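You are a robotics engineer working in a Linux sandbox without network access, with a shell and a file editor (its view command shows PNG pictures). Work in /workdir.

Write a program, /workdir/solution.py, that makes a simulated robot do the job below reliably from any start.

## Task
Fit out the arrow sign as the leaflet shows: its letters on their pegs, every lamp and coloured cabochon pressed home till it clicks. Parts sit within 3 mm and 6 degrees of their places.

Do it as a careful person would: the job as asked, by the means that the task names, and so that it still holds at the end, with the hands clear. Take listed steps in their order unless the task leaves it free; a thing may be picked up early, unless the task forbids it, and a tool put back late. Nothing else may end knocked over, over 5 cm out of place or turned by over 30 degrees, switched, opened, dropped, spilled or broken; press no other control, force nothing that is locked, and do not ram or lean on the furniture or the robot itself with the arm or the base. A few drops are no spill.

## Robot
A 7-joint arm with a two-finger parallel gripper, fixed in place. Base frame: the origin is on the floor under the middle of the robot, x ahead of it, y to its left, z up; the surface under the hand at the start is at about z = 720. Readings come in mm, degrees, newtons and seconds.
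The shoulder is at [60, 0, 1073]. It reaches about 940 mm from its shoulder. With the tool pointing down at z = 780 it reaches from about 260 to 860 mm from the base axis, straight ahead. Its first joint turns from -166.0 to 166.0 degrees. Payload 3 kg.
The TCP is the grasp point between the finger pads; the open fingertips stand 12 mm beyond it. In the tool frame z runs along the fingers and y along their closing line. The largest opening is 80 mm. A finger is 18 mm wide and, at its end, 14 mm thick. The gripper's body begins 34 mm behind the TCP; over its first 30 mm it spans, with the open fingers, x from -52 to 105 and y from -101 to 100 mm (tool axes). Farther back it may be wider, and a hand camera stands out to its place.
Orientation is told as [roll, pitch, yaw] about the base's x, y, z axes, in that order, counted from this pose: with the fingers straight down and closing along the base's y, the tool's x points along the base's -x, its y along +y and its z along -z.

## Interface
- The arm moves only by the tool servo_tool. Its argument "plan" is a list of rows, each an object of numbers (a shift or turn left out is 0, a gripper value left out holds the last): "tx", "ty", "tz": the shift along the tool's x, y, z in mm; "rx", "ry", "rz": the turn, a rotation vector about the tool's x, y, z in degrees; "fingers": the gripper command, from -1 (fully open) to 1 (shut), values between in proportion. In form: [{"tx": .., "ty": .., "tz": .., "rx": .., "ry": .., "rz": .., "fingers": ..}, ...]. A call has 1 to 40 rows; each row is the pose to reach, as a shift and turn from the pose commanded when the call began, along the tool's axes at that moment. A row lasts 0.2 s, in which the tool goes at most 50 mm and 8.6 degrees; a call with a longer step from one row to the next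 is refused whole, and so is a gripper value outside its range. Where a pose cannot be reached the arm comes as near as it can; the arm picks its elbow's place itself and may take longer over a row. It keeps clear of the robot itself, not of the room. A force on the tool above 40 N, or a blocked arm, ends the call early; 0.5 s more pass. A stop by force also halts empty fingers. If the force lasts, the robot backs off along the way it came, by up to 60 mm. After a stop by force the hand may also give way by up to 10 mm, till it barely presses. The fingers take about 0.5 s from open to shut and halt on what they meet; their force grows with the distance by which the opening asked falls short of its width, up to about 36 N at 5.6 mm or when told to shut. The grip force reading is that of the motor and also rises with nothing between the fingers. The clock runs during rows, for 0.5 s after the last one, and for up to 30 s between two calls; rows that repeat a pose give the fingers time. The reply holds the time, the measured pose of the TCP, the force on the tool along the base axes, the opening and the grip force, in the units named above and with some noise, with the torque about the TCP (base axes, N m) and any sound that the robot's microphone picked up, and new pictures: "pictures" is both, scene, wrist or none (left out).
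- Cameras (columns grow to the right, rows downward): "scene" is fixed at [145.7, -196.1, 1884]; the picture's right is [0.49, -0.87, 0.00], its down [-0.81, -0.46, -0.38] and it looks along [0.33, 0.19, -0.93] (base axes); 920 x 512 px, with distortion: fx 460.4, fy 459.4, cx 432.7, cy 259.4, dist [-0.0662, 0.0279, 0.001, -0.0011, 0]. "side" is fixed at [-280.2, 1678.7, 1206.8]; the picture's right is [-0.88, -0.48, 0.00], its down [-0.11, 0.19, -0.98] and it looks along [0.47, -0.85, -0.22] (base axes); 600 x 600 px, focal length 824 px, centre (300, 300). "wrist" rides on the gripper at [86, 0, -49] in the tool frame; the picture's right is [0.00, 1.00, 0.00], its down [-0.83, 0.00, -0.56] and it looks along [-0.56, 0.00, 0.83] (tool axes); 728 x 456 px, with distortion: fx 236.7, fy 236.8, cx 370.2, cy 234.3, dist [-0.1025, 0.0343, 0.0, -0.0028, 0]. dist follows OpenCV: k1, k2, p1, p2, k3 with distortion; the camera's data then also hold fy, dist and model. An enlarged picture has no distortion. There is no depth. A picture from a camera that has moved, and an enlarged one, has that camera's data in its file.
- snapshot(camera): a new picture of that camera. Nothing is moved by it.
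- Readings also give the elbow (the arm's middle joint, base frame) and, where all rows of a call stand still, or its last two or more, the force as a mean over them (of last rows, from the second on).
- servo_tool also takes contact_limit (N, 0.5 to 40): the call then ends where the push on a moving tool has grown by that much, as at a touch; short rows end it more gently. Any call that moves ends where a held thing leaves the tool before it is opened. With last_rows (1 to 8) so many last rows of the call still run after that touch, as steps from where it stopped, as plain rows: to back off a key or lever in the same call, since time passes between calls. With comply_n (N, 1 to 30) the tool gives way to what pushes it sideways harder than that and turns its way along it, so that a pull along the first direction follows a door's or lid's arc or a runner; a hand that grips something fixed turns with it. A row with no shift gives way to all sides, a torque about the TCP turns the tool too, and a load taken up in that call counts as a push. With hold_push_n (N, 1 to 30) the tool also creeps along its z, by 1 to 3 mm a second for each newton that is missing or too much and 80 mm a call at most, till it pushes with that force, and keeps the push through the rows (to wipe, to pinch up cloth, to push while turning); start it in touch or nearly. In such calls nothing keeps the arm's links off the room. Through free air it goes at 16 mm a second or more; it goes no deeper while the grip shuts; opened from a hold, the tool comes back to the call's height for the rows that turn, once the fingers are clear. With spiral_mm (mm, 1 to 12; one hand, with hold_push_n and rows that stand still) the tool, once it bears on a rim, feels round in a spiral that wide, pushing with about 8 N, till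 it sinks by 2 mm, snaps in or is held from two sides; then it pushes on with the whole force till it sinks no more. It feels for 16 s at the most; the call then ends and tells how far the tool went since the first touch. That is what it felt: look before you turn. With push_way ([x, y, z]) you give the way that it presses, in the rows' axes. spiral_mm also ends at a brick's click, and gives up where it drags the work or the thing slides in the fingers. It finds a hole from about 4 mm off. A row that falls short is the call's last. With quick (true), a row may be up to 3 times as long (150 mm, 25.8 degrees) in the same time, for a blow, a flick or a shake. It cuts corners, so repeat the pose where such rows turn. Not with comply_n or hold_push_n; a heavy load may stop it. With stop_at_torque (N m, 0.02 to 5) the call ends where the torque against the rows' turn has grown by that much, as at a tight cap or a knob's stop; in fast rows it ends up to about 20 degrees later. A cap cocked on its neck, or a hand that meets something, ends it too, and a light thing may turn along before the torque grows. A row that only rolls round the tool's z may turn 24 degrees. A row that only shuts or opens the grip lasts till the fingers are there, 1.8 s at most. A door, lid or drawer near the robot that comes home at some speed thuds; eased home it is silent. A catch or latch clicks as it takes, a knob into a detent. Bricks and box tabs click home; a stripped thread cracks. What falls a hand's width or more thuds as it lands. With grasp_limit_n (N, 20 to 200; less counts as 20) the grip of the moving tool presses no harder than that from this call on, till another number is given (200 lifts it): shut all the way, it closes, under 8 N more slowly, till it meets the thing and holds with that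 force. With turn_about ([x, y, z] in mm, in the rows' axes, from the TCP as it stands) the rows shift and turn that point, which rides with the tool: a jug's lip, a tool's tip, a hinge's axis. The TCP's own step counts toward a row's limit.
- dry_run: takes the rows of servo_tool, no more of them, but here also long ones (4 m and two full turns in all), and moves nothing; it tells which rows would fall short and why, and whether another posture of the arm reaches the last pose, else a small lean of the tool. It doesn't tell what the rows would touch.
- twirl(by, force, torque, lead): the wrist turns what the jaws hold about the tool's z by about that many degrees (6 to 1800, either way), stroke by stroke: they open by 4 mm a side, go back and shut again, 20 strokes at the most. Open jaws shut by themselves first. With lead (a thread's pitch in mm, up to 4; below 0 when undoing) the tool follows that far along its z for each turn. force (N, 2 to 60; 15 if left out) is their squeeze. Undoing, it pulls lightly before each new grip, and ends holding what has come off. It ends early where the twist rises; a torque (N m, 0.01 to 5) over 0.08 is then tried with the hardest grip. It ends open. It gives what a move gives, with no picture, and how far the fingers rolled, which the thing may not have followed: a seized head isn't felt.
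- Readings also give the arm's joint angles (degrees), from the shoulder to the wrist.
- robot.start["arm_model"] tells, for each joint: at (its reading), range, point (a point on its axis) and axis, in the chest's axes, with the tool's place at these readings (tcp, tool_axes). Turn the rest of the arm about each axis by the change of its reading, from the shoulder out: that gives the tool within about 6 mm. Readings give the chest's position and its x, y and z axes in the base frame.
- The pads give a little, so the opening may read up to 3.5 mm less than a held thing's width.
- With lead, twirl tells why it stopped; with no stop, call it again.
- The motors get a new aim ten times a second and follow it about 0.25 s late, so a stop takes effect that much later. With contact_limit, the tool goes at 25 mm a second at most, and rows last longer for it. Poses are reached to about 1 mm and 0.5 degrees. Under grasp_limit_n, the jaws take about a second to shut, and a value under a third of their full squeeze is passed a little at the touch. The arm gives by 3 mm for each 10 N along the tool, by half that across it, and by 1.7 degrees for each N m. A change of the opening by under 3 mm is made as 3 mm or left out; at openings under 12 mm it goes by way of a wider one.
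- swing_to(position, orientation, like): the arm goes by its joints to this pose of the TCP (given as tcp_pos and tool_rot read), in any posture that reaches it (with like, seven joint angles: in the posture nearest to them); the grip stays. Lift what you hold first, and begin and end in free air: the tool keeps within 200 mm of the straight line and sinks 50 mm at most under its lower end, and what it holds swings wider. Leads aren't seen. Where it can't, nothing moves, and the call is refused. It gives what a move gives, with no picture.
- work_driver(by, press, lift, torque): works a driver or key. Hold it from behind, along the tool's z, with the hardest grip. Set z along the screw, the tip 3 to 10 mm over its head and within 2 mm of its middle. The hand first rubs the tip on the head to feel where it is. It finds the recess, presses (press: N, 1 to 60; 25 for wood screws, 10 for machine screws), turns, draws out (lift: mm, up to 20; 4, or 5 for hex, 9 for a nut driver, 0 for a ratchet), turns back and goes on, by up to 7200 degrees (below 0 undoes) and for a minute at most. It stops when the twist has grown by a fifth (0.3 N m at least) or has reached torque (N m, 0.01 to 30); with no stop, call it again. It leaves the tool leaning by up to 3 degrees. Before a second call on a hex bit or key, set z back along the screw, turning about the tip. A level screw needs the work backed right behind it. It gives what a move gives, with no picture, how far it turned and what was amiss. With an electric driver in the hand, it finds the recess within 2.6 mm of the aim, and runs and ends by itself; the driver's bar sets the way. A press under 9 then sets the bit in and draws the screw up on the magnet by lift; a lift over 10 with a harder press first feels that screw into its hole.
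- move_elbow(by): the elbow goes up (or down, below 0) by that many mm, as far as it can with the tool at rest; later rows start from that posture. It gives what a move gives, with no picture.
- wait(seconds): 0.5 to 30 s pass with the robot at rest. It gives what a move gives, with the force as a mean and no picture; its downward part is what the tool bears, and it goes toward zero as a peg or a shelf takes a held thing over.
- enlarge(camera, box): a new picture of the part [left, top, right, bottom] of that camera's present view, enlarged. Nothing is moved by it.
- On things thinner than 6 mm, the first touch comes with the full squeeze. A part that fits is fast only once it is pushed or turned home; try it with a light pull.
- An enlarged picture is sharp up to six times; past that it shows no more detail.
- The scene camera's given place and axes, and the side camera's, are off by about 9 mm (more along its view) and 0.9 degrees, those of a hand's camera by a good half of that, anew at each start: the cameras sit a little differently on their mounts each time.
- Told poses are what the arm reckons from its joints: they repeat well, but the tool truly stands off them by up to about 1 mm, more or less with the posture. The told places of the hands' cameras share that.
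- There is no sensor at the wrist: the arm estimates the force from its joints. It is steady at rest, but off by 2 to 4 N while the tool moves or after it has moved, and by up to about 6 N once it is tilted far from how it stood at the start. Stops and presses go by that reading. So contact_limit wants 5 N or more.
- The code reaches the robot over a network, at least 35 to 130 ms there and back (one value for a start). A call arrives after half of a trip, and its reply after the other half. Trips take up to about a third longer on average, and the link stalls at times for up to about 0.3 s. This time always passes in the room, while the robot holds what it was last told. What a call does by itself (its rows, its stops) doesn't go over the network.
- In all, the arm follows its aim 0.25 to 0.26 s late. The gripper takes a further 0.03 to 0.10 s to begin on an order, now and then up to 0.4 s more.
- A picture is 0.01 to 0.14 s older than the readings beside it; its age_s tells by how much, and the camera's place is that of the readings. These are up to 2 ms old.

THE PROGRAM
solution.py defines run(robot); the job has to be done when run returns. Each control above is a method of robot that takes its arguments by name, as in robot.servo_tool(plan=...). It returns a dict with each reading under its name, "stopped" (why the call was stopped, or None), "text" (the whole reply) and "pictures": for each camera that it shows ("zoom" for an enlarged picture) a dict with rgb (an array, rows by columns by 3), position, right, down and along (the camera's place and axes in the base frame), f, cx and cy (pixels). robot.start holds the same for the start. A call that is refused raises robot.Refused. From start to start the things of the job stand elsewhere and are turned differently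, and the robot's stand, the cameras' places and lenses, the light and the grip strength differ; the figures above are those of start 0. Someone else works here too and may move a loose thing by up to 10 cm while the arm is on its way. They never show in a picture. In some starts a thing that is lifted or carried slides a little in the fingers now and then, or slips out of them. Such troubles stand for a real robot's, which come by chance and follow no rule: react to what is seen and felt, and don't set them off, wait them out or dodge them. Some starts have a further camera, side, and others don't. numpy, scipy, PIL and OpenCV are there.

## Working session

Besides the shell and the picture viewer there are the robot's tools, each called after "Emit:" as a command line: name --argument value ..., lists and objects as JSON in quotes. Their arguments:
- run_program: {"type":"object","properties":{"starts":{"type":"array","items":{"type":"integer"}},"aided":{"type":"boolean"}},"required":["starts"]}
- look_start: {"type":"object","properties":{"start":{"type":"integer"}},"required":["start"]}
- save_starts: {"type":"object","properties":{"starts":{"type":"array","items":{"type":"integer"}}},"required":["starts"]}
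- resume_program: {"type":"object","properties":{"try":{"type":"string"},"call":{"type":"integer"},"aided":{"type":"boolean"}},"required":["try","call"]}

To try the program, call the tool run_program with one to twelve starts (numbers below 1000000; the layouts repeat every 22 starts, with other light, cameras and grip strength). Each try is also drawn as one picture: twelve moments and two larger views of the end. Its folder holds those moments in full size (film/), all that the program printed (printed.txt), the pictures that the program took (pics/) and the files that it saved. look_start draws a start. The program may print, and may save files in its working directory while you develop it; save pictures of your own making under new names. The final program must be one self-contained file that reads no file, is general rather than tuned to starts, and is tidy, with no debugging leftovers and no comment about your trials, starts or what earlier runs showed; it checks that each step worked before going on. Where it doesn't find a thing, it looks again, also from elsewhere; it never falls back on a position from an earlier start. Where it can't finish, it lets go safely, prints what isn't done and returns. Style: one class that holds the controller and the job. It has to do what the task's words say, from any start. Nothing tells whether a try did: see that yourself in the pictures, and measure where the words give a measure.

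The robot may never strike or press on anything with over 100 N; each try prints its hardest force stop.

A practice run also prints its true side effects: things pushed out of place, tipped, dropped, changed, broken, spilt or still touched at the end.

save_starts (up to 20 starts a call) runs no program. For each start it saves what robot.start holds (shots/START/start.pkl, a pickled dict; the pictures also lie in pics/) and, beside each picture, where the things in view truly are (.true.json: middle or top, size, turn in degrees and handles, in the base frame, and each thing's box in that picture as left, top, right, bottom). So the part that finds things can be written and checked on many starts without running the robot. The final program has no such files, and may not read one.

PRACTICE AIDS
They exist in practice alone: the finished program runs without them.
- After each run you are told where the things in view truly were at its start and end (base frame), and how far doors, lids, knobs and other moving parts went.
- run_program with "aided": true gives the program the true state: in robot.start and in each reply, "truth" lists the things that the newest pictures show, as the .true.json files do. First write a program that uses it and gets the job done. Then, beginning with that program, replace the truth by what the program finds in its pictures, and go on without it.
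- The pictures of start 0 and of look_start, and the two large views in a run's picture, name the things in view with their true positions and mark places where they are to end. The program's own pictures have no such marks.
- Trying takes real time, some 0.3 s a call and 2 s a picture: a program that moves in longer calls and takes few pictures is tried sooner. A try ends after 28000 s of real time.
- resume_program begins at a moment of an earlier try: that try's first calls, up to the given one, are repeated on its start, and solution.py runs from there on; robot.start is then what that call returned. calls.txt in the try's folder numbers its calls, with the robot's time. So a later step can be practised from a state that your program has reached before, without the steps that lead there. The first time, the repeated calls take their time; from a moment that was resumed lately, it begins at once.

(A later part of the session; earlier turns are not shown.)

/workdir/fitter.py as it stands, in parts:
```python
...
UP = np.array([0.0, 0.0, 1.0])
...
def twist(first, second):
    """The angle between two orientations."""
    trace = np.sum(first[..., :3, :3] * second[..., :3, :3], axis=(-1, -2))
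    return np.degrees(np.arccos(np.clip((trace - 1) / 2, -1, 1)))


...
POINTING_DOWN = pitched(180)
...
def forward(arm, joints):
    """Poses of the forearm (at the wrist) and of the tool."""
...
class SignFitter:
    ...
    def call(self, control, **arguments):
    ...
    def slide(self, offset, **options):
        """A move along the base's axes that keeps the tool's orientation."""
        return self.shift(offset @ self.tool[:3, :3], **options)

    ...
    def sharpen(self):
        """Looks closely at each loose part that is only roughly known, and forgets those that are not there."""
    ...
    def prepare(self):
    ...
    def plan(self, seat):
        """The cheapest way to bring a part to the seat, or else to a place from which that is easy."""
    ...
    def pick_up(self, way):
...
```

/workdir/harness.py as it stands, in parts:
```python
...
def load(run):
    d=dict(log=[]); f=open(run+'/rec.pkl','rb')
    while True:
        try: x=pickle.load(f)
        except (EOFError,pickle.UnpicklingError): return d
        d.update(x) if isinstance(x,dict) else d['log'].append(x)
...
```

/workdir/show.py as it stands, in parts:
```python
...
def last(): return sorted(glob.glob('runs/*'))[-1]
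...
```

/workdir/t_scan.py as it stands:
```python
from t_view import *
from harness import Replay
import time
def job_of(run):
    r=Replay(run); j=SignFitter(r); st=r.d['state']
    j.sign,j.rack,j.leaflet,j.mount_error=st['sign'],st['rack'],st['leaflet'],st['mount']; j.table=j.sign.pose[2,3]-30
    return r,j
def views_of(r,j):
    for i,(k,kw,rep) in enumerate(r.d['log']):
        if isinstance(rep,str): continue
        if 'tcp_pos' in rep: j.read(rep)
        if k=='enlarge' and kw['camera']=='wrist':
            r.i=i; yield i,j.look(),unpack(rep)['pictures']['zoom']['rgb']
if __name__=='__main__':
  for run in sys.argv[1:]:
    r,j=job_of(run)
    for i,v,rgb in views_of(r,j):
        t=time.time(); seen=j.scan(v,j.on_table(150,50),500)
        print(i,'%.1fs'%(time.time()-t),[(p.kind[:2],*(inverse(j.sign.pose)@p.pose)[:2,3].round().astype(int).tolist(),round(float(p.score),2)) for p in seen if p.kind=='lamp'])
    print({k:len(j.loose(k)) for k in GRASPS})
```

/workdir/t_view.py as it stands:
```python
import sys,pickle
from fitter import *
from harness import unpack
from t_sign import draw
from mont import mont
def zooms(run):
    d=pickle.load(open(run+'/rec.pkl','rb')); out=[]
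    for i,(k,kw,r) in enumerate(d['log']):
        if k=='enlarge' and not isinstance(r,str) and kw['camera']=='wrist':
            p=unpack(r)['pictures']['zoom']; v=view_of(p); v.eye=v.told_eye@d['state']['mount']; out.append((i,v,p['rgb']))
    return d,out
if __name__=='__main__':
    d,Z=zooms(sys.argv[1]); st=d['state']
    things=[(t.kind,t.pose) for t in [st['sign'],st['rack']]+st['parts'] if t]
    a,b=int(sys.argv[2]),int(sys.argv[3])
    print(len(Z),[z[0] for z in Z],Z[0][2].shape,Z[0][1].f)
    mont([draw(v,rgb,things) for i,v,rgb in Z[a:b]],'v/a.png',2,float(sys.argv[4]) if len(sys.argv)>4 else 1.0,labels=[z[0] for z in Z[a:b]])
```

Emit:
run_program --starts '[44,45,46,47,48,49,50,51,52,53]'

```text
start 44: the program ran to its end; ended at 968 s after 667 calls; force stops 0; side effects: none; picture: runs/020_start44/film.png
truly, at the start (base frame, mm): angled letter middle [803.0, 452.0, 726.0], turned -48.0 degrees; round letter middle [564.0, 561.0, 726.0], turned 72.0 degrees; crossed letter middle [678.0, 393.0, 726.0], turned 91.0 degrees; round letter middle [648.0, 260.0, 726.0], turned 74.0 degrees; plug-in lamp middle [297.0, 426.0, 730.0], turned 177.0 degrees; plug-in lamp middle [574.0, 491.0, 730.0], turned 179.0 degrees; plug-in lamp middle [512.0, 277.0, 730.0], turned 159.0 degrees; plug-in lamp middle [499.0, 466.0, 730.0], turned -169.0 degrees; plug-in lamp middle [461.0, 433.0, 730.0], turned 82.0 degrees; plug-in lamp middle [653.0, 68.0, 730.0], turned 115.0 degrees; plug-in lamp middle [271.0, 196.0, 730.0], turned -155.0 degrees; plug-in lamp middle [377.0, 529.0, 730.0], turned 129.0 degrees; cabochon middle [324.0, -113.0, 744.0], turned -157.0 degrees; cabochon middle [501.0, -264.0, 744.0], turned 160.0 degrees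; cabochon middle [629.0, -212.0, 744.0], turned 76.0 degrees; cabochon middle [366.0, -280.0, 744.0], turned -107.0 degrees
truly, at the end (base frame, mm): angled letter middle [455.0, 215.0, 756.0], turned -90.0 degrees; round letter middle [456.0, 16.0, 756.0], turned -90.0 degrees; crossed letter middle [456.0, 83.0, 756.0], turned -90.0 degrees; round letter middle [456.0, 149.0, 756.0], turned 90.0 degrees; plug-in lamp middle [385.0, 205.0, 772.0], turned 103.0 degrees; plug-in lamp middle [525.0, 116.0, 772.0], turned 14.0 degrees; plug-in lamp middle [455.0, -132.0, 772.0], turned -40.0 degrees; plug-in lamp middle [525.0, 27.0, 772.0], turned -11.0 degrees; plug-in lamp middle [455.0, -58.0, 772.0], turned -33.0 degrees; plug-in lamp middle [385.0, 27.0, 772.0], turned -65.0 degrees; plug-in lamp middle [385.0, 116.0, 772.0], turned -24.0 degrees; plug-in lamp middle [525.0, 205.0, 772.0], turned -11.0 degrees; cabochon middle [455.0, -132.0, 774.0], turned 55.0 degrees; cabochon middle [455.0, -58.0, 774.0], turned 116.0 degrees; cabochon middle [525.0, 27.0, 774.0], turned 32.0 degrees; cabochon middle [385.0, 205.0, 774.0], turned -13.0 degrees
filled 20 real 1431 cpu 106 mem 382

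start 45: the program ran to its end; ended at 1077 s after 728 calls; force stops 0; side effects: none; picture: runs/020_start45/film.png
truly, at the start (base frame, mm): angled letter middle [434.0, 361.0, 726.0], turned -113.0 degrees; round letter middle [576.0, 472.0, 726.0], turned -166.0 degrees; crossed letter middle [477.0, 466.0, 726.0], turned 70.0 degrees; round letter middle [663.0, 113.0, 726.0], turned 99.0 degrees; plug-in lamp middle [315.0, 381.0, 730.0], turned -124.0 degrees; plug-in lamp middle [715.0, 378.0, 730.0], turned 40.0 degrees; plug-in lamp middle [293.0, 56.0, 730.0], turned -180.0 degrees; plug-in lamp middle [605.0, 25.0, 730.0], turned 142.0 degrees; plug-in lamp middle [354.0, 167.0, 730.0], turned 104.0 degrees; plug-in lamp middle [582.0, -45.0, 730.0], turned -159.0 degrees; plug-in lamp middle [282.0, 190.0, 730.0], turned -128.0 degrees; plug-in lamp middle [701.0, -97.0, 730.0], turned 3.0 degrees; cabochon middle [675.0, -513.0, 744.0], turned 87.0 degrees; cabochon middle [637.0, -214.0, 744.0], turned -135.0 degrees; cabochon middle [494.0, -325.0, 744.0], turned 144.0 degrees; cabochon middle [567.0, -471.0, 744.0], turned -105.0 degrees
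truly, at the end (base frame, mm): angled letter middle [456.0, 115.0, 756.0], turned -90.0 degrees; round letter middle [455.0, -82.0, 756.0], turned 90.0 degrees; crossed letter middle [455.0, -17.0, 756.0], turned -90.0 degrees; round letter middle [454.0, 49.0, 756.0], turned 90.0 degrees; plug-in lamp middle [525.0, 16.0, 772.0], turned -28.0 degrees; plug-in lamp middle [525.0, 105.0, 772.0], turned -4.0 degrees; plug-in lamp middle [385.0, 105.0, 772.0], turned 88.0 degrees; plug-in lamp middle [385.0, 16.0, 772.0], turned -1.0 degrees; plug-in lamp middle [385.0, -73.0, 772.0], turned -79.0 degrees; plug-in lamp middle [525.0, -73.0, 772.0], turned -21.0 degrees; plug-in lamp middle [455.0, -232.0, 772.0], turned -23.0 degrees; plug-in lamp middle [455.0, -158.0, 772.0], turned -33.0 degrees; cabochon middle [455.0, -232.0, 774.0], turned -48.0 degrees; cabochon middle [455.0, -158.0, 774.0], turned 133.0 degrees; cabochon middle [385.0, 105.0, 774.0], turned -44.0 degrees; cabochon middle [525.0, -73.0, 774.0], turned -30.0 degrees
filled 20 real 1623 cpu 110 mem 398

start 46: the program ran to its end; ended at 940 s after 630 calls; force stops 0; side effects: none; picture: runs/020_start46/film.png
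truly, at the start (base frame, mm): angled letter middle [704.0, 511.0, 726.0], turned -168.0 degrees; round letter middle [466.0, 547.0, 726.0], turned 138.0 degrees; crossed letter middle [651.0, 419.0, 726.0], turned 4.0 degrees; round letter middle [435.0, 452.0, 726.0], turned -93.0 degrees; plug-in lamp middle [307.0, 246.0, 730.0], turned 71.0 degrees; plug-in lamp middle [525.0, 455.0, 730.0], turned 160.0 degrees; plug-in lamp middle [306.0, 32.0, 730.0], turned -104.0 degrees; plug-in lamp middle [669.0, 309.0, 730.0], turned 125.0 degrees; plug-in lamp middle [311.0, 432.0, 730.0], turned -111.0 degrees; plug-in lamp middle [622.0, 98.0, 730.0], turned -110.0 degrees; plug-in lamp middle [580.0, 575.0, 730.0], turned 139.0 degrees; plug-in lamp middle [368.0, 416.0, 730.0], turned -124.0 degrees; cabochon middle [541.0, -455.0, 744.0], turned 141.0 degrees; cabochon middle [620.0, -110.0, 744.0], turned 170.0 degrees; cabochon middle [593.0, -275.0, 744.0], turned 163.0 degrees; cabochon middle [545.0, -186.0, 744.0], turned 11.0 degrees
truly, at the end (base frame, mm): angled letter middle [455.0, 215.0, 756.0], turned -90.0 degrees; round letter middle [455.0, 149.0, 756.0], turned 90.0 degrees; crossed letter middle [455.0, 83.0, 756.0], turned -90.0 degrees; round letter middle [455.0, 17.0, 756.0], turned -90.0 degrees; plug-in lamp middle [385.0, 205.0, 772.0], turned 82.0 degrees; plug-in lamp middle [525.0, 27.0, 772.0], turned -33.0 degrees; plug-in lamp middle [455.0, -132.0, 772.0], turned -52.0 degrees; plug-in lamp middle [455.0, -58.0, 772.0], turned -38.0 degrees; plug-in lamp middle [525.0, 116.0, 772.0], turned -49.0 degrees; plug-in lamp middle [385.0, 27.0, 772.0], turned -74.0 degrees; plug-in lamp middle [525.0, 205.0, 772.0], turned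 1.0 degrees; plug-in lamp middle [385.0, 116.0, 772.0], turned -26.0 degrees; cabochon middle [525.0, 205.0, 774.0], turned 55.0 degrees; cabochon middle [525.0, 116.0, 774.0], turned 105.0 degrees; cabochon middle [525.0, 27.0, 774.0], turned 136.0 degrees; cabochon middle [385.0, 205.0, 774.0], turned 39.0 degrees
filled 20 real 1349 cpu 85 mem 382

start 47: the program ran to its end; ended at 1107 s after 751 calls; force stops 0; side effects: none; picture: runs/020_start47/film.png
truly, at the start (base frame, mm): angled letter middle [754.0, 212.0, 726.0], turned 71.0 degrees; round letter middle [409.0, 276.0, 726.0], turned -4.0 degrees; crossed letter middle [753.0, 82.0, 726.0], turned 93.0 degrees; round letter middle [502.0, 267.0, 726.0], turned 164.0 degrees; plug-in lamp middle [647.0, 103.0, 730.0], turned 137.0 degrees; plug-in lamp middle [610.0, 20.0, 730.0], turned 95.0 degrees; plug-in lamp middle [660.0, 190.0, 730.0], turned 154.0 degrees; plug-in lamp middle [319.0, 351.0, 730.0], turned 133.0 degrees; plug-in lamp middle [271.0, 253.0, 730.0], turned 171.0 degrees; plug-in lamp middle [257.0, 48.0, 730.0], turned 148.0 degrees; plug-in lamp middle [280.0, -161.0, 730.0], turned 161.0 degrees; plug-in lamp middle [614.0, 240.0, 730.0], turned 86.0 degrees; cabochon middle [543.0, -406.0, 744.0], turned -81.0 degrees; cabochon middle [528.0, -625.0, 744.0], turned 125.0 degrees; cabochon middle [303.0, -274.0, 744.0], turned -115.0 degrees; cabochon middle [392.0, -415.0, 744.0], turned -161.0 degrees
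truly, at the end (base frame, mm): angled letter middle [456.0, 14.0, 756.0], turned -90.0 degrees; round letter middle [454.0, -183.0, 756.0], turned -90.0 degrees; crossed letter middle [455.0, -117.0, 756.0], turned -90.0 degrees; round letter middle [454.0, -51.0, 756.0], turned 90.0 degrees; plug-in lamp middle [525.0, -84.0, 772.0], turned -42.0 degrees; plug-in lamp middle [385.0, -173.0, 772.0], turned -104.0 degrees; plug-in lamp middle [525.0, 5.0, 772.0], turned -27.0 degrees; plug-in lamp middle [385.0, -84.0, 772.0], turned -11.0 degrees; plug-in lamp middle [525.0, -173.0, 772.0], turned -56.0 degrees; plug-in lamp middle [455.0, -258.0, 772.0], turned 14.0 degrees; plug-in lamp middle [455.0, -332.0, 772.0], turned -112.0 degrees; plug-in lamp middle [385.0, 5.0, 772.0], turned 124.0 degrees; cabochon middle [385.0, -173.0, 774.0], turned -67.0 degrees; cabochon middle [385.0, -84.0, 774.0], turned -67.0 degrees; cabochon middle [385.0, 5.0, 774.0], turned -99.0 degrees; cabochon middle [525.0, -173.0, 774.0], turned 7.0 degrees
filled 20 real 1559 cpu 103 mem 378

start 48: the program ran to its end; ended at 1004 s after 692 calls; force stops 0; side effects: none; picture: runs/020_start48/film.png
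truly, at the start (base frame, mm): angled letter middle [852.0, 343.0, 726.0], turned -133.0 degrees; round letter middle [513.0, 537.0, 726.0], turned 3.0 degrees; crossed letter middle [502.0, 445.0, 726.0], turned -107.0 degrees; round letter middle [699.0, 539.0, 726.0], turned 30.0 degrees; plug-in lamp middle [685.0, 273.0, 730.0], turned 71.0 degrees; plug-in lamp middle [466.0, 282.0, 730.0], turned 79.0 degrees; plug-in lamp middle [433.0, 540.0, 730.0], turned 112.0 degrees; plug-in lamp middle [429.0, 213.0, 730.0], turned 167.0 degrees; plug-in lamp middle [578.0, 541.0, 730.0], turned 85.0 degrees; plug-in lamp middle [794.0, 187.0, 730.0], turned 94.0 degrees; plug-in lamp middle [675.0, 442.0, 730.0], turned -119.0 degrees; plug-in lamp middle [756.0, 417.0, 730.0], turned -32.0 degrees; cabochon middle [440.0, -192.0, 744.0], turned -113.0 degrees; cabochon middle [753.0, -191.0, 744.0], turned -74.0 degrees; cabochon middle [674.0, -471.0, 744.0], turned 155.0 degrees; cabochon middle [861.0, -284.0, 744.0], turned -19.0 degrees
truly, at the end (base frame, mm): angled letter middle [605.0, 215.0, 756.0], turned -90.0 degrees; round letter middle [605.0, 17.0, 756.0], turned -90.0 degrees; crossed letter middle [605.0, 83.0, 756.0], turned -90.0 degrees; round letter middle [605.0, 150.0, 756.0], turned -90.0 degrees; plug-in lamp middle [605.0, -132.0, 772.0], turned -2.0 degrees; plug-in lamp middle [675.0, 27.0, 772.0], turned -53.0 degrees; plug-in lamp middle [675.0, 205.0, 772.0], turned -36.0 degrees; plug-in lamp middle [535.0, 116.0, 772.0], turned -126.0 degrees; plug-in lamp middle [535.0, 205.0, 772.0], turned 80.0 degrees; plug-in lamp middle [535.0, 27.0, 772.0], turned -75.0 degrees; plug-in lamp middle [675.0, 116.0, 772.0], turned -60.0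 degrees; plug-in lamp middle [605.0, -58.0, 772.0], turned -46.0 degrees; cabochon middle [605.0, -132.0, 774.0], turned -128.0 degrees; cabochon middle [605.0, -58.0, 774.0], turned 122.0 degrees; cabochon middle [675.0, 27.0, 774.0], turned 107.0 degrees; cabochon middle [535.0, 205.0, 774.0], turned -140.0 degrees
filled 20 real 1550 cpu 93 mem 398

start 49: the program ran to its end; ended at 1098 s after 706 calls; force stops 0; side effects: none; picture: runs/020_start49/film.png
truly, at the start (base frame, mm): angled letter middle [67.0, 700.0, 726.0], turned -53.0 degrees; round letter middle [44.0, 531.0, 726.0], turned -26.0 degrees; crossed letter middle [456.0, 580.0, 726.0], turned -120.0 degrees; round letter middle [253.0, 302.0, 726.0], turned 176.0 degrees; plug-in lamp middle [149.0, 761.0, 730.0], turned -172.0 degrees; plug-in lamp middle [314.0, 704.0, 730.0], turned -154.0 degrees; plug-in lamp middle [213.0, 727.0, 730.0], turned 145.0 degrees; plug-in lamp middle [-22.0, 611.0, 730.0], turned 157.0 degrees; plug-in lamp middle [145.0, 386.0, 730.0], turned -164.0 degrees; plug-in lamp middle [381.0, 668.0, 730.0], turned 135.0 degrees; plug-in lamp middle [193.0, 435.0, 730.0], turned -175.0 degrees; plug-in lamp middle [134.0, 599.0, 730.0], turned -91.0 degrees; cabochon middle [707.0, 231.0, 744.0], turned 22.0 degrees; cabochon middle [629.0, 421.0, 744.0], turned 85.0 degrees; cabochon middle [413.0, 159.0, 744.0], turned -76.0 degrees; cabochon middle [735.0, 319.0, 744.0], turned 134.0 degrees
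truly, at the end (base frame, mm): angled letter middle [311.0, 474.0, 756.0], turned -44.0 degrees; round letter middle [358.0, 427.0, 756.0], turned 134.0 degrees; crossed letter middle [404.0, 380.0, 756.0], turned -45.0 degrees; round letter middle [451.0, 334.0, 756.0], turned 134.0 degrees; plug-in lamp middle [556.0, 228.0, 772.0], turned -37.0 degrees; plug-in lamp middle [395.0, 291.0, 772.0], turned -34.0 degrees; plug-in lamp middle [494.0, 390.0, 772.0], turned 48.0 degrees; plug-in lamp middle [368.0, 516.0, 772.0], turned 41.0 degrees; plug-in lamp middle [504.0, 281.0, 772.0], turned -2.0 degrees; plug-in lamp middle [269.0, 417.0, 772.0], turned 113.0 degrees; plug-in lamp middle [332.0, 354.0, 772.0], turned -65.0 degrees; plug-in lamp middle [431.0, 453.0, 772.0], turned 21.0 degrees; cabochon middle [395.0, 291.0, 774.0], turned -143.0 degrees; cabochon middle [504.0, 281.0, 774.0], turned 40.0 degrees; cabochon middle [269.0, 417.0, 774.0], turned -32.0 degrees; cabochon middle [494.0, 390.0, 774.0], turned -106.0 degrees
filled 20 real 1560 cpu 96 mem 409

start 50: the program ran to its end; ended at 1025 s after 682 calls; force stops 0; side effects: none; picture: runs/020_start50/film.png
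truly, at the start (base frame, mm): angled letter middle [810.0, 210.0, 726.0], turned 120.0 degrees; round letter middle [325.0, 297.0, 726.0], turned -179.0 degrees; crossed letter middle [548.0, 281.0, 726.0], turned -89.0 degrees; round letter middle [416.0, 300.0, 726.0], turned 95.0 degrees; plug-in lamp middle [636.0, 100.0, 730.0], turned 119.0 degrees; plug-in lamp middle [306.0, -62.0, 730.0], turned 151.0 degrees; plug-in lamp middle [286.0, 196.0, 730.0], turned 158.0 degrees; plug-in lamp middle [661.0, -70.0, 730.0], turned 115.0 degrees; plug-in lamp middle [407.0, 248.0, 730.0], turned 124.0 degrees; plug-in lamp middle [374.0, 72.0, 730.0], turned 92.0 degrees; plug-in lamp middle [312.0, 52.0, 730.0], turned -143.0 degrees; plug-in lamp middle [661.0, 197.0, 730.0], turned 44.0 degrees; cabochon middle [330.0, -363.0, 744.0], turned 99.0 degrees; cabochon middle [507.0, -418.0, 744.0], turned -51.0 degrees; cabochon middle [277.0, -157.0, 744.0], turned -39.0 degrees; cabochon middle [640.0, -195.0, 744.0], turned 31.0 degrees
truly, at the end (base frame, mm): angled letter middle [455.0, 15.0, 756.0], turned -91.0 degrees; round letter middle [454.0, -50.0, 756.0], turned 90.0 degrees; crossed letter middle [455.0, -117.0, 756.0], turned -90.0 degrees; round letter middle [456.0, -183.0, 756.0], turned -90.0 degrees; plug-in lamp middle [385.0, -84.0, 772.0], turned -26.0 degrees; plug-in lamp middle [385.0, -173.0, 772.0], turned -73.0 degrees; plug-in lamp middle [525.0, 5.0, 772.0], turned -26.0 degrees; plug-in lamp middle [525.0, -173.0, 772.0], turned -35.0 degrees; plug-in lamp middle [385.0, 5.0, 772.0], turned 87.0 degrees; plug-in lamp middle [455.0, -258.0, 772.0], turned -58.0 degrees; plug-in lamp middle [525.0, -84.0, 772.0], turned -16.0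 degrees; cabochon middle [455.0, -332.0, 774.0], turned 85.0 degrees; cabochon middle [455.0, -258.0, 774.0], turned 143.0 degrees; cabochon middle [385.0, 5.0, 774.0], turned 139.0 degrees; cabochon middle [525.0, -173.0, 774.0], turned -89.0 degrees; cabochon middle [385.0, -84.0, 774.0], turned -18.0 degrees
filled 20 real 1502 cpu 88 mem 382

start 51: the program ran to its end; ended at 1017 s after 679 calls; force stops 0; side effects: none; picture: runs/020_start51/film.png
truly, at the start (base frame, mm): angled letter middle [255.0, 808.0, 726.0], turned 81.0 degrees; round letter middle [56.0, 539.0, 726.0], turned -54.0 degrees; crossed letter middle [415.0, 760.0, 726.0], turned 117.0 degrees; round letter middle [26.0, 632.0, 726.0], turned -146.0 degrees; plug-in lamp middle [115.0, 584.0, 730.0], turned -27.0 degrees; plug-in lamp middle [381.0, 679.0, 730.0], turned 81.0 degrees; plug-in lamp middle [-24.0, 578.0, 730.0], turned -156.0 degrees; plug-in lamp middle [306.0, 757.0, 730.0], turned 136.0 degrees; plug-in lamp middle [330.0, 256.0, 730.0], turned -175.0 degrees; plug-in lamp middle [212.0, 711.0, 730.0], turned -147.0 degrees; plug-in lamp middle [192.0, 373.0, 730.0], turned -161.0 degrees; plug-in lamp middle [127.0, 711.0, 730.0], turned 142.0 degrees; cabochon middle [679.0, 166.0, 744.0], turned -148.0 degrees; cabochon middle [721.0, 106.0, 744.0], turned -20.0 degrees; cabochon middle [796.0, 70.0, 744.0], turned 129.0 degrees; cabochon middle [559.0, 122.0, 744.0], turned -139.0 degrees
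truly, at the end (base frame, mm): angled letter middle [312.0, 474.0, 756.0], turned -45.0 degrees; round letter middle [451.0, 334.0, 756.0], turned -44.0 degrees; crossed letter middle [405.0, 380.0, 756.0], turned -45.0 degrees; round letter middle [358.0, 427.0, 756.0], turned 135.0 degrees; plug-in lamp middle [431.0, 453.0, 772.0], turned 29.0 degrees; plug-in lamp middle [504.0, 281.0, 772.0], turned 11.0 degrees; plug-in lamp middle [368.0, 516.0, 772.0], turned 19.0 degrees; plug-in lamp middle [494.0, 390.0, 772.0], turned 26.0 degrees; plug-in lamp middle [556.0, 228.0, 772.0], turned -2.0 degrees; plug-in lamp middle [332.0, 354.0, 772.0], turned -55.0 degrees; plug-in lamp middle [395.0, 291.0, 772.0], turned -28.0 degrees; plug-in lamp middle [269.0, 417.0, 772.0], turned 125.0 degrees; cabochon middle [368.0, 516.0, 774.0], turned 106.0 degrees; cabochon middle [431.0, 453.0, 774.0], turned -64.0 degrees; cabochon middle [269.0, 417.0, 774.0], turned -155.0 degrees; cabochon middle [494.0, 390.0, 774.0], turned -154.0 degrees
filled 20 real 1540 cpu 97 mem 399

start 52: the program ran to its end; ended at 1035 s after 696 calls; force stops 0; side effects: none; picture: runs/020_start52/film.png
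truly, at the start (base frame, mm): angled letter middle [514.0, 630.0, 726.0], turned 10.0 degrees; round letter middle [420.0, 493.0, 726.0], turned 95.0 degrees; crossed letter middle [601.0, 513.0, 726.0], turned -85.0 degrees; round letter middle [378.0, 614.0, 726.0], turned 11.0 degrees; plug-in lamp middle [270.0, 492.0, 730.0], turned -100.0 degrees; plug-in lamp middle [240.0, 222.0, 730.0], turned 168.0 degrees; plug-in lamp middle [299.0, 621.0, 730.0], turned -170.0 degrees; plug-in lamp middle [534.0, 147.0, 730.0], turned -139.0 degrees; plug-in lamp middle [658.0, 439.0, 730.0], turned 91.0 degrees; plug-in lamp middle [212.0, 307.0, 730.0], turned 93.0 degrees; plug-in lamp middle [588.0, 205.0, 730.0], turned 171.0 degrees; plug-in lamp middle [643.0, 304.0, 730.0], turned 9.0 degrees; cabochon middle [711.0, -289.0, 744.0], turned -161.0 degrees; cabochon middle [422.0, -387.0, 744.0], turned 89.0 degrees; cabochon middle [525.0, -113.0, 744.0], turned -15.0 degrees; cabochon middle [286.0, -137.0, 744.0], turned 39.0 degrees
truly, at the end (base frame, mm): angled letter middle [405.0, 265.0, 756.0], turned -90.0 degrees; round letter middle [404.0, 67.0, 756.0], turned 90.0 degrees; crossed letter middle [404.0, 133.0, 756.0], turned -90.0 degrees; round letter middle [405.0, 199.0, 756.0], turned -90.0 degrees; plug-in lamp middle [475.0, 166.0, 772.0], turned -28.0 degrees; plug-in lamp middle [405.0, -82.0, 772.0], turned -37.0 degrees; plug-in lamp middle [475.0, 77.0, 772.0], turned -36.0 degrees; plug-in lamp middle [335.0, 77.0, 772.0], turned -38.0 degrees; plug-in lamp middle [335.0, 255.0, 772.0], turned 87.0 degrees; plug-in lamp middle [405.0, -8.0, 772.0], turned -35.0 degrees; plug-in lamp middle [335.0, 166.0, 772.0], turned 49.0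 degrees; plug-in lamp middle [475.0, 255.0, 772.0], turned 25.0 degrees; cabochon middle [475.0, 255.0, 774.0], turned -179.0 degrees; cabochon middle [405.0, -8.0, 774.0], turned 164.0 degrees; cabochon middle [475.0, 77.0, 774.0], turned 58.0 degrees; cabochon middle [335.0, 255.0, 774.0], turned -82.0 degrees
filled 20 real 1499 cpu 113 mem 382

start 53: the program ran to its end; ended at 1039 s after 702 calls; force stops 0; side effects: none; picture: runs/020_start53/film.png
truly, at the start (base frame, mm): angled letter middle [746.0, 238.0, 726.0], turned 67.0 degrees; round letter middle [259.0, 235.0, 726.0], turned -115.0 degrees; crossed letter middle [705.0, 29.0, 726.0], turned -142.0 degrees; round letter middle [508.0, 242.0, 726.0], turned 68.0 degrees; plug-in lamp middle [412.0, 184.0, 730.0], turned 85.0 degrees; plug-in lamp middle [429.0, 20.0, 730.0], turned 101.0 degrees; plug-in lamp middle [533.0, -171.0, 730.0], turned -116.0 degrees; plug-in lamp middle [332.0, 175.0, 730.0], turned -157.0 degrees; plug-in lamp middle [589.0, 122.0, 730.0], turned -176.0 degrees; plug-in lamp middle [544.0, -4.0, 730.0], turned -152.0 degrees; plug-in lamp middle [587.0, -167.0, 730.0], turned -9.0 degrees; plug-in lamp middle [225.0, -85.0, 730.0], turned -110.0 degrees; cabochon middle [624.0, -416.0, 744.0], turned 70.0 degrees; cabochon middle [486.0, -483.0, 744.0], turned -63.0 degrees; cabochon middle [498.0, -630.0, 744.0], turned -160.0 degrees; cabochon middle [335.0, -488.0, 744.0], turned 126.0 degrees
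truly, at the end (base frame, mm): angled letter middle [405.0, -35.0, 756.0], turned -89.0 degrees; round letter middle [405.0, -233.0, 756.0], turned 89.0 degrees; crossed letter middle [405.0, -167.0, 756.0], turned -90.0 degrees; round letter middle [405.0, -101.0, 756.0], turned 89.0 degrees; plug-in lamp middle [405.0, -308.0, 772.0], turned -32.0 degrees; plug-in lamp middle [335.0, -223.0, 772.0], turned -91.0 degrees; plug-in lamp middle [475.0, -134.0, 772.0], turned -53.0 degrees; plug-in lamp middle [475.0, -45.0, 772.0], turned -2.0 degrees; plug-in lamp middle [335.0, -134.0, 772.0], turned -159.0 degrees; plug-in lamp middle [335.0, -45.0, 772.0], turned 65.0 degrees; plug-in lamp middle [475.0, -223.0, 772.0], turned -21.0 degrees; cabochon middle [405.0, -382.0, 774.0], turned -16.0 degrees; cabochon middle [475.0, -134.0, 774.0], turned -62.0 degrees; cabochon middle [475.0, -223.0, 774.0], turned -23.0 degrees; cabochon middle [335.0, -45.0, 774.0], turned -154.0 degrees; cabochon middle [335.0, -134.0, 774.0], turned 27.0 degrees
filled 20 real 1580 cpu 104 mem 393
```

```bash
cd /workdir && grep -E "SETBACK|SERVO|forgotten|second look|pressing" runs/020_*/log.txt | sed 's#runs/020_start##; s#/log.txt##' | cut -c1-150; echo; grep -h -E "spiral" runs/020_*/log.txt | cut -d' ' -f2- | sed 's/[0-9.-]\+/N/g; s/\[.*//' | sort | uniq -c; grep -c DETOUR runs/020_*/log.txt | cut -d: -f2 | xargs
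```

```text
44:32 second look lamp [508. 270. 731.]
44:56 forgotten lamp [508. 270. 731.]
44:67 SERVO instead of swing [ 29.  64.   2.  62.   8.  30. -19.] [ 75.  18. -27. 140. 123. -13. -75.]
44:94 SETBACK the O was not caught
44:100 second look O [565. 560. 721.]
44:102 forgotten O [565. 560. 721.]
44:380 SETBACK no lamp is within reach
44:490 SERVO instead of swing [-31.  10.  27. 153. 136. -20. -68.] [ -25.    4.    5.  147.    6.   38. -160.]
45:42 second look lamp [338. 108. 731.]
45:59 second look yellow [ 318. -550.  720.]
45:61 forgotten lamp [338. 108. 731.]
45:61 forgotten yellow [ 318. -550.  720.]
45:216 second look lamp [ 350. -525.  731.]
45:218 forgotten lamp [ 350. -525.  731.]
45:272 SERVO instead of swing [ -17.    8.    2.  154. -140.  -26.   22.] [ 10.  11.   2. 143. -87.  32.   4.]
45:349 SERVO instead of swing [ 56.  14.   6. 152. 129. -21. -43.] [ 44.  31.  -4. 120.  -4.  14.  15.]
45:357 SETBACK the swing fell short
45:359 SERVO instead of swing [  31.   44.   16.   86.  162.  -33. -149.] [  34.   40.   10.   95.   81.   11. -159.]
45:698 SETBACK the green left the fingers
46:34 second look lamp [339. 192. 730.]
46:56 forgotten lamp [339. 192. 730.]
46:363 SERVO instead of swing [ -41.    7.   61.  156.  139.  -21. -107.] [   7.   17.   29.  133.   71.    8. -139.]
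47:232 SETBACK the lamp was not caught
47:238 second look lamp [620. 240. 731.]
47:240 forgotten lamp [620. 240. 731.]
47:365 SERVO instead of swing [ -31.   13.  -23.  152. -139.  -23.   42.] [  2.   7.  -9. 149. -69.  -7.  16.]
47:374 SERVO instead of swing [  31.   13.  -38.  136. -116.  -14.   68.] [ 35.  16.   5. 146.   1.   8. -10.]
47:382 SETBACK the swing fell short
47:384 SERVO instead of swing [  72.   37.  -50.  117. -124.  -33.  119.] [ 18.  37.   2. 107.  -4.  26.   5.]
47:392 SETBACK the swing fell short
47:394 SERVO instead of swing [ 69.  60. -63.  96. -96. -33. 119.] [ 20.  37.   1. 107.   9.  28. -35.]
47:450 SERVO instead of swing [ -18.   16.   46.  155.  147.  -28. -165.] [ 43.  19.  -4. 132.   5.  38.   5.]
47:458 SETBACK the swing fell short
47:460 SERVO instead of swing [  -2.   41.   40.  107.  164.  -33. -174.] [ 11.  43.  18.  98.  82.  12. -92.]
47:469 SERVO instead of swing [ -16.   74.   67.   70.  122.  -29. -172.] [ 24.  44.  -4.  88.   1.  58. -10.]
47:477 SETBACK the swing fell short
47:479 SERVO instead of swing [  -2.   84.   68.   40.  136.  -33. -199.] [ 10.  64.  32.  64.  71.  12. -92.]
48:83 SETBACK the O left the fingers
48:98 SETBACK the T was not caught
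48:104 second look T [502. 446. 721.]
48:106 forgotten T [502. 446. 721.]
49:209   pressing 0.1
49:320 SETBACK the lamp was not caught
49:326 second look lamp [146. 753. 731.]
49:328 forgotten lamp [146. 753. 731.]
50:270 SERVO instead of swing [  14.   17.   31.  142.  119.   -8. -126.] [ 32.  17.   4. 142.  40.  35. -73.]
50:351 SERVO instead of swing [ -24.    1.  -13.  158. -137.  -18.   52.] [ -0.   8.  -4. 142. -64.   9. -42.]
50:653 SERVO instead of swing [ -95.    5.   30.  156. -137.  -20. -138.] [ 18. -12. -14. 157. -13.  46. -15.]
51:54 forgotten green [796.  70. 721.]
51:393 SERVO instead of swing [100.  10. -35. 150. 116.  -6. -67.] [  86.   24.    4.  111.   20.   49. -135.]
51:645 SETBACK no green is within reach
52:64 SETBACK no L is within reach
52:87 SETBACK the T is not where it was
52:297   pressing 0.9
52:354   pressing 0.5
52:413 SERVO instead of swing [ 48.  10.  23. 155. 132. -18. -64.] [  59.   34.    4.  108.   10.   43. -125.]
52:670 SERVO instead of swing [ -66.    0.    8.  158. -134.  -19. -132.] [ -3.  -4.  -3. 155. -75.  10. -81.]
53:36 second look lamp [421.  21. 731.]
53:62 forgotten T [514. 257. 720.]
53:198 SETBACK the lamp was not caught
53:204 second look lamp [420. 183. 731.]
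53:206 forgotten lamp [420. 183. 731.]
53:301 SERVO instead of swing [-53.  19.  28. 112. -71.  38.  12.] [-127.   12.   53.  154. -137.  -21.   30.]
53:431 SERVO instead of swing [  16.    6.  -55.  160. -150.  -24.  -23.] [ 25.  20.  -3. 122. -12.  22.  45.]

      7   spiral None 
     75   spiral stopped in row N: it sank and bears again, or is held from two sides; the commanded pose is now the measured one 
2 6 2 4 3 5 3 4 3 5
```

View /workdir/runs/020_start47/film.png

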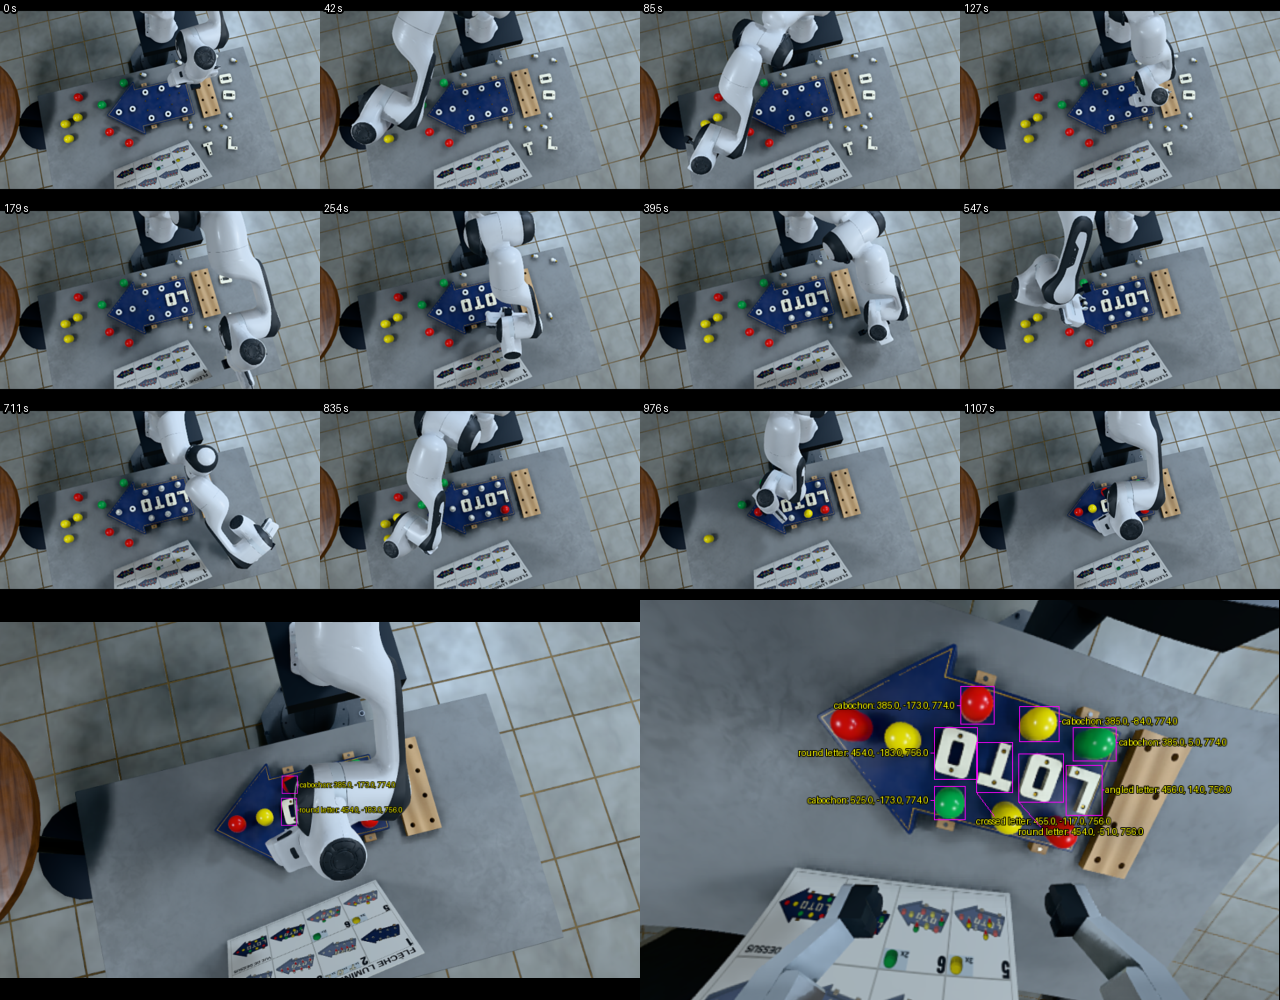

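```bash
cd /workdir && cat > t_swings.py <<'EOF'
import glob,pickle,sys,numpy as np
from harness import load
rows=[]
for run in sorted(glob.glob(sys.argv[1])):
    d=load(run); last=d['start']
    for i,(k,kw,r) in enumerate(d['log']):
        if k=='swing_to': rows.append(dict(run=run,i=i+1,q0=np.array(last['joint angles']),q1=np.array(kw['like']),w=last['width'],ok=not isinstance(r,str),p0=np.array(last['tcp_pos']),p1=np.array(kw['position']),got=None if isinstance(r,str) else np.array(r['joint angles']),dt=0 if isinstance(r,str) else r['time']-last['time'],text=r if isinstance(r,str) else ''))
        if not isinstance(r,str) and 'tcp_pos' in r: last=r
pickle.dump(rows,open('swings.pkl','wb'))
EOF
python3 t_swings.py 'runs/020_*' && cat > t_x.py <<'EOF'
from t_scan import *
import pickle
rows=pickle.load(open('swings.pkl','rb')); r,j=job_of('runs/020_start44')
print(len(rows),sum(not x['ok'] for x in rows),set(x['text'] for x in rows))
print('max dev',np.sort([np.abs(x['got']-x['q1']).max() for x in rows if x['ok']])[-12:].round())
sh=np.linspace(0,1,21)[:,None]
for x in rows:
    T=forward(j.arm,x['q0']+sh*(x['q1']-x['q0']))[1]; lean=np.degrees(np.arccos(-T[:,2,2])); x['lean']=lean
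    x['r']=np.linalg.norm(T[:,:2,3]-(60,0),axis=1)
for x in sorted(rows,key=lambda x:min(x['q0'][5],x['q1'][5])):
    if x['w']<70 and (not x['ok'] or min(x['q0'][5],x['q1'][5])<3):
        print('ok' if x['ok'] else 'NO',x['run'][-2:],x['i'],'w%.0f'%x['w'],*x['q0'].round().astype(int),'>',*x['q1'].round().astype(int),'lean',*x['lean'][[0,5,10,15,20]].round().astype(int),'r',*x['r'][[0,20]].round().astype(int))
EOF
python3 t_x.py
```

```text
1086 22 {'', 'REFUSED it found no way there; nothing moved'}
max dev [ 9.  9.  9. 10. 10. 10. 11. 12. 13. 14. 15. 18.]
NO 45 359 w20 31 44 16 86 162 -33 -149 > 34 40 10 95 81 11 -159 lean 19 32 42 48 47 r 613 762
NO 47 394 w19 69 60 -63 96 -96 -33 119 > 20 37 1 107 9 28 -35 lean 36 44 41 26 10 r 673 667
NO 47 460 w20 -2 41 40 107 164 -33 -174 > 11 43 18 98 82 12 -92 lean 18 23 34 43 46 r 494 735
NO 47 384 w19 72 37 -50 117 -124 -33 119 > 18 37 2 107 -4 26 5 lean 15 31 36 28 10 r 506 670
NO 47 479 w20 -2 84 68 40 136 -33 -199 > 10 64 32 64 71 12 -92 lean 52 55 63 67 64 r 793 871
NO 47 469 w20 -16 74 67 70 122 -29 -172 > 24 44 -4 88 1 58 -10 lean 46 56 55 32 10 r 734 670
NO 47 450 w20 -18 16 46 155 147 -28 -165 > 43 19 -4 132 5 38 5 lean 10 12 22 18 10 r 210 488
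ok 50 243 w20 72 23 -23 153 137 -26 -22 > 19 24 -13 123 73 39 -8 lean 30 18 21 30 37 r 257 590
NO 45 272 w20 -17 8 2 154 -140 -26 22 > 10 11 2 143 -87 32 4 lean 17 16 24 32 39 r 270 484
ok 45 271 w20 -18 16 2 154 -140 -26 22 > -18 8 2 154 -140 -26 22 lean 20 19 18 17 17 r 241 270
NO 53 431 w20 16 6 -55 160 -150 -24 -23 > 25 20 -3 122 -12 22 45 lean 9 17 28 28 17 r 203 628
ok 53 430 w20 15 14 -54 160 -150 -24 -23 > 15 6 -54 160 -150 -24 -23 lean 10 9 8 8 9 r 176 202
NO 47 365 w19 -31 13 -23 152 -139 -23 42 > 2 7 -9 149 -69 -7 16 lean 10 15 20 25 28 r 273 483
NO 45 349 w20 56 14 6 152 129 -21 -43 > 44 31 -4 120 -4 14 15 lean 15 20 23 21 15 r 297 629
ok 46 362 w20 -40 15 60 156 140 -21 -108 > -40 7 60 156 140 -21 -108 lean 0 2 4 6 8 r 244 267
NO 46 363 w20 -41 7 61 156 139 -21 -107 > 7 17 29 133 71 8 -139 lean 8 16 25 31 34 r 266 569
NO 53 301 w20 -53 19 28 112 -71 38 12 > -127 12 53 154 -137 -21 30 lean 42 42 36 28 24 r 677 301
ok 53 310 w20 -132 14 60 153 -145 -20 39 > -127 40 53 154 -137 -21 30 lean 24 29 35 42 48 r 301 303
NO 44 490 w42 -31 10 27 153 136 -20 -68 > -25 4 5 147 6 38 -160 lean 10 19 23 17 10 r 287 418
ok 50 652 w42 -95 13 30 156 -137 -20 -138 > -95 5 30 156 -137 -20 -138 lean 20 19 18 17 17 r 269 286
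NO 50 653 w42 -95 5 30 156 -137 -20 -138 > 18 -12 -14 157 -13 46 -15 lean 17 22 27 22 12 r 287 351
NO 52 670 w42 -66 0 8 158 -134 -19 -132 > -3 -4 -3 155 -75 10 -81 lean 16 20 24 27 28 r 290 436
ok 52 669 w42 -66 8 9 158 -133 -19 -133 > -66 0 9 158 -133 -19 -133 lean 15 15 15 16 16 r 264 290
NO 52 413 w38 48 10 23 155 132 -18 -64 > 59 34 4 108 10 43 -125 lean 10 21 28 24 10 r 285 617
NO 50 351 w20 -24 1 -13 158 -137 -18 52 > 0 8 -4 142 -64 9 -42 lean 14 20 25 28 27 r 284 520
ok 50 350 w20 -24 9 -12 158 -138 -18 53 > -24 1 -12 158 -138 -18 53 lean 10 11 12 13 14 r 252 284
ok 46 263 w20 107 21 -31 154 108 -15 -26 > 76 16 -15 137 42 39 -20 lean 25 16 15 18 21 r 343 476
NO 47 374 w19 31 13 -38 136 -116 -14 68 > 35 16 5 146 1 8 -10 lean 28 30 27 19 10 r 483 487
ok 48 242 w20 89 28 -43 152 16 -14 34 > 89 20 -43 140 16 -14 34 lean 30 32 35 38 42 r 487 599
ok 48 243 w20 89 20 -43 139 16 -14 34 > 36 32 -17 102 25 40 37 lean 42 34 25 16 12 r 600 686
NO 44 67 w49 29 64 2 62 8 30 -19 > 75 18 -27 140 123 -13 -75 lean 25 31 35 33 25 r 846 428
ok 52 249 w20 147 24 -52 149 141 -8 -58 > 64 17 -24 141 83 38 -21 lean 26 22 23 28 34 r 346 475
ok 52 248 w20 148 32 -52 149 142 -8 -58 > 148 24 -52 149 142 -8 -58 lean 30 29 28 27 26 r 339 345
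NO 50 270 w20 14 17 31 142 119 -8 -126 > 32 17 4 142 40 35 -73 lean 20 25 27 25 24 r 419 427
NO 51 393 w38 100 10 -35 150 116 -6 -67 > 86 24 4 111 20 49 -135 lean 22 28 29 25 17 r 389 611
ok 51 392 w38 100 18 -36 150 118 -5 -69 > 100 10 -36 150 118 -5 -69 lean 20 20 20 21 22 r 371 390
ok 45 386 w20 54 30 -12 131 3 -5 11 > 12 28 -6 111 1 52 6 lean 25 16 7 3 11 r 599 579
ok 49 227 w20 91 46 -13 105 0 -4 -164 > 62 46 3 79 -7 58 -169 lean 35 25 16 7 5 r 734 723
ok 46 151 w20 24 55 22 94 -42 -3 -168 > 19 38 13 95 -15 45 -167 lean 40 31 22 13 5 r 766 697
ok 45 230 w20 0 20 -3 125 13 16 -42 > 57 22 -8 142 -7 -3 -165 lean 19 19 19 20 20 r 623 535
ok 44 254 w20 103 42 -49 133 1 -3 -119 > 103 42 -49 121 1 -3 -119 lean 35 37 38 40 42 r 584 674
ok 44 255 w20 102 42 -49 121 -1 -2 -117 > 41 33 -24 115 10 42 -141 lean 42 32 22 13 9 r 674 580
ok 49 379 w20 83 61 4 65 -4 33 0 > 96 27 -3 131 -1 2 5 lean 20 20 20 20 20 r 828 592/workdir/t_x.py:8: RuntimeWarning: invalid value encountered in arccos
  T=forward(j.arm,x['q0']+sh*(x['q1']-x['q0']))[1]; lean=np.degrees(np.arccos(-T[:,2,2])); x['lean']=lean
```

```bash
cd /workdir && cat > t_x.py <<'EOF'
from t_scan import *
import pickle
rows=pickle.load(open('swings.pkl','rb')); r,j=job_of('runs/020_start44')
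sh=np.linspace(0,1,41)[:,None]
ang=lambda a,b:np.degrees(np.arccos(np.clip((a*b).sum(-1),-1,1)))
F={}
for x in rows:
    if x['w']>70: continue
    T=forward(j.arm,x['q0']+sh*(x['q1']-x['q0']))[1]; g=T[:,2,:3]; z=T[:,:3,2]
    def geo(v):
        L=v[0]*(1-sh)+v[-1]*sh; L/=np.linalg.norm(L,axis=1)[:,None]; return ang(v[:,None],L[None]).min(1).max(), ang(v,L).max()
    lean=ang(g,np.array([0,0,-1.]))
    f=dict(geo_g=geo(g)[0],sync_g=geo(g)[1],geo_z=geo(z)[0],near=np.minimum(ang(g,g[0]),ang(g,g[-1])).max(),over=ang(g,g[0]).max()-ang(g[-1],g[0]),from0=ang(g,g[0]).max(),end=ang(g[-1],g[0]),lean=lean.max()-max(lean[0],lean[-1]),
       tw=(twist(T,T[0])+twist(T,T[-1])).max()-twist(T[0],T[-1]), overb=np.maximum(ang(g,g[0]),ang(g,g[-1])).max()-ang(g[-1],g[0]))
    for k,v in f.items(): F.setdefault(k,[[],[]])[x['ok']].append(v)
for k,(no,ok) in F.items(): print(k,'NO',*np.sort(no).round().astype(int),'| ok top',*np.sort(ok)[-14:].round().astype(int))
EOF
python3 t_x.py
```

```text
geo_g NO 1 2 3 4 6 9 9 9 10 11 11 12 12 13 13 14 14 16 19 21 21 31 | ok top 42 43 43 43 43 44 44 44 44 44 44 44 44 46
sync_g NO 4 4 6 9 9 10 10 10 11 11 12 12 13 14 15 16 19 21 24 27 31 36 | ok top 43 43 44 44 44 44 44 44 44 44 44 44 44 46
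geo_z NO 1 2 3 4 5 7 10 10 10 12 12 13 14 15 15 15 22 23 24 25 28 30 | ok top 15 15 17 17 18 19 20 20 22 24 26 33 33 55
near NO 10 10 11 11 12 13 13 15 15 16 17 17 17 18 19 19 21 21 23 26 29 31 | ok top 57 57 58 58 58 58 58 58 58 58 59 59 59 59
over NO 0 0 0 0 0 0 0 0 0 0 0 0 1 2 6 9 12 13 14 16 19 31 | ok top 7 7 7 9 10 10 11 11 11 12 12 13 14 24
from0 NO 12 13 15 16 16 17 18 19 21 21 21 21 25 26 26 31 31 34 34 47 48 56 | ok top 88 88 88 88 88 88 88 88 88 88 89 89 89 91
end NO 0 0 0 0 0 7 9 13 15 16 17 21 21 25 26 26 31 34 34 47 48 56 | ok top 88 88 88 88 88 88 88 88 88 88 88 88 88 88
lean NO 0 0 0 0 0 0 1 1 2 2 3 7 8 9 10 10 12 12 12 13 18 21 | ok top 1 1 1 1 1 1 1 1 1 2 3 4 5 5
tw NO 0 0 1 1 1 2 2 3 5 5 6 7 8 8 10 18 19 26 26 27 49 62 | ok top 23 27 28 29 29 31 32 38 38 55 67 78 91 153
overb NO 0 0 0 0 0 0 0 0 0 1 2 2 9 10 12 12 13 16 19 19 21 31 | ok top 7 7 8 9 10 10 11 12 12 12 12 13 14 24
```

```bash
cd /workdir && cat > solution.py <<'EOF'
import sys
sys.path.insert(0,'/workdir')
import fitter, numpy as np
from fitter import *
def run(robot):
    fitter.log=lambda *a:None
    j=SignFitter(robot); j.prepare()
    seat=[s for s in j.seats if s.kind=='lamp'][0]
    w=j.plan(seat); j.parts=[w.part]; w.part.blur=np.inf; j.sharpen(); j.pick_up(j.plan(seat)); j.slide(150*UP)
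    def sw(q,quiet=False):
        q=np.array(q,float); T=forward(j.arm,q)[1]; q0=j.joints.round().astype(int).tolist()
        try:
            j.call('swing_to',position=T[:3,3].tolist(),orientation=Rotation.from_matrix((T@POINTING_DOWN)[:3,:3]).as_euler('xyz',degrees=True).tolist(),like=q.tolist()); ok=True
        except Refusal: ok=False
        if not quiet or not ok: print('ok' if ok else 'NO',*q0,'>',*q.round().astype(int))
        return ok
    def go(q,depth=0,quiet=False):
        q=np.array(q,float)
        if sw(q,quiet): return True
        return depth<4 and go((j.joints+q)/2,depth+1,quiet) and go(q,depth+1,quiet)
    hub=[0,0,0,120,0,60,0]
    go(hub)
    A=[-31,5,-23,152,-139,-23,42]; B=[2,0,-9,149,-69,-7,16]
    go(B); go(A); go(B); go(hub)
    for q6 in (40,5,-20):
        base=np.array([0,5,0,130,0,q6,0.])
        for d in (40,70,100,140):
            go(base,quiet=True); q=base.copy(); q[4]=d; q[6]=-d; sw(q)
    go(hub)
EOF
```

```text
(no output)
```

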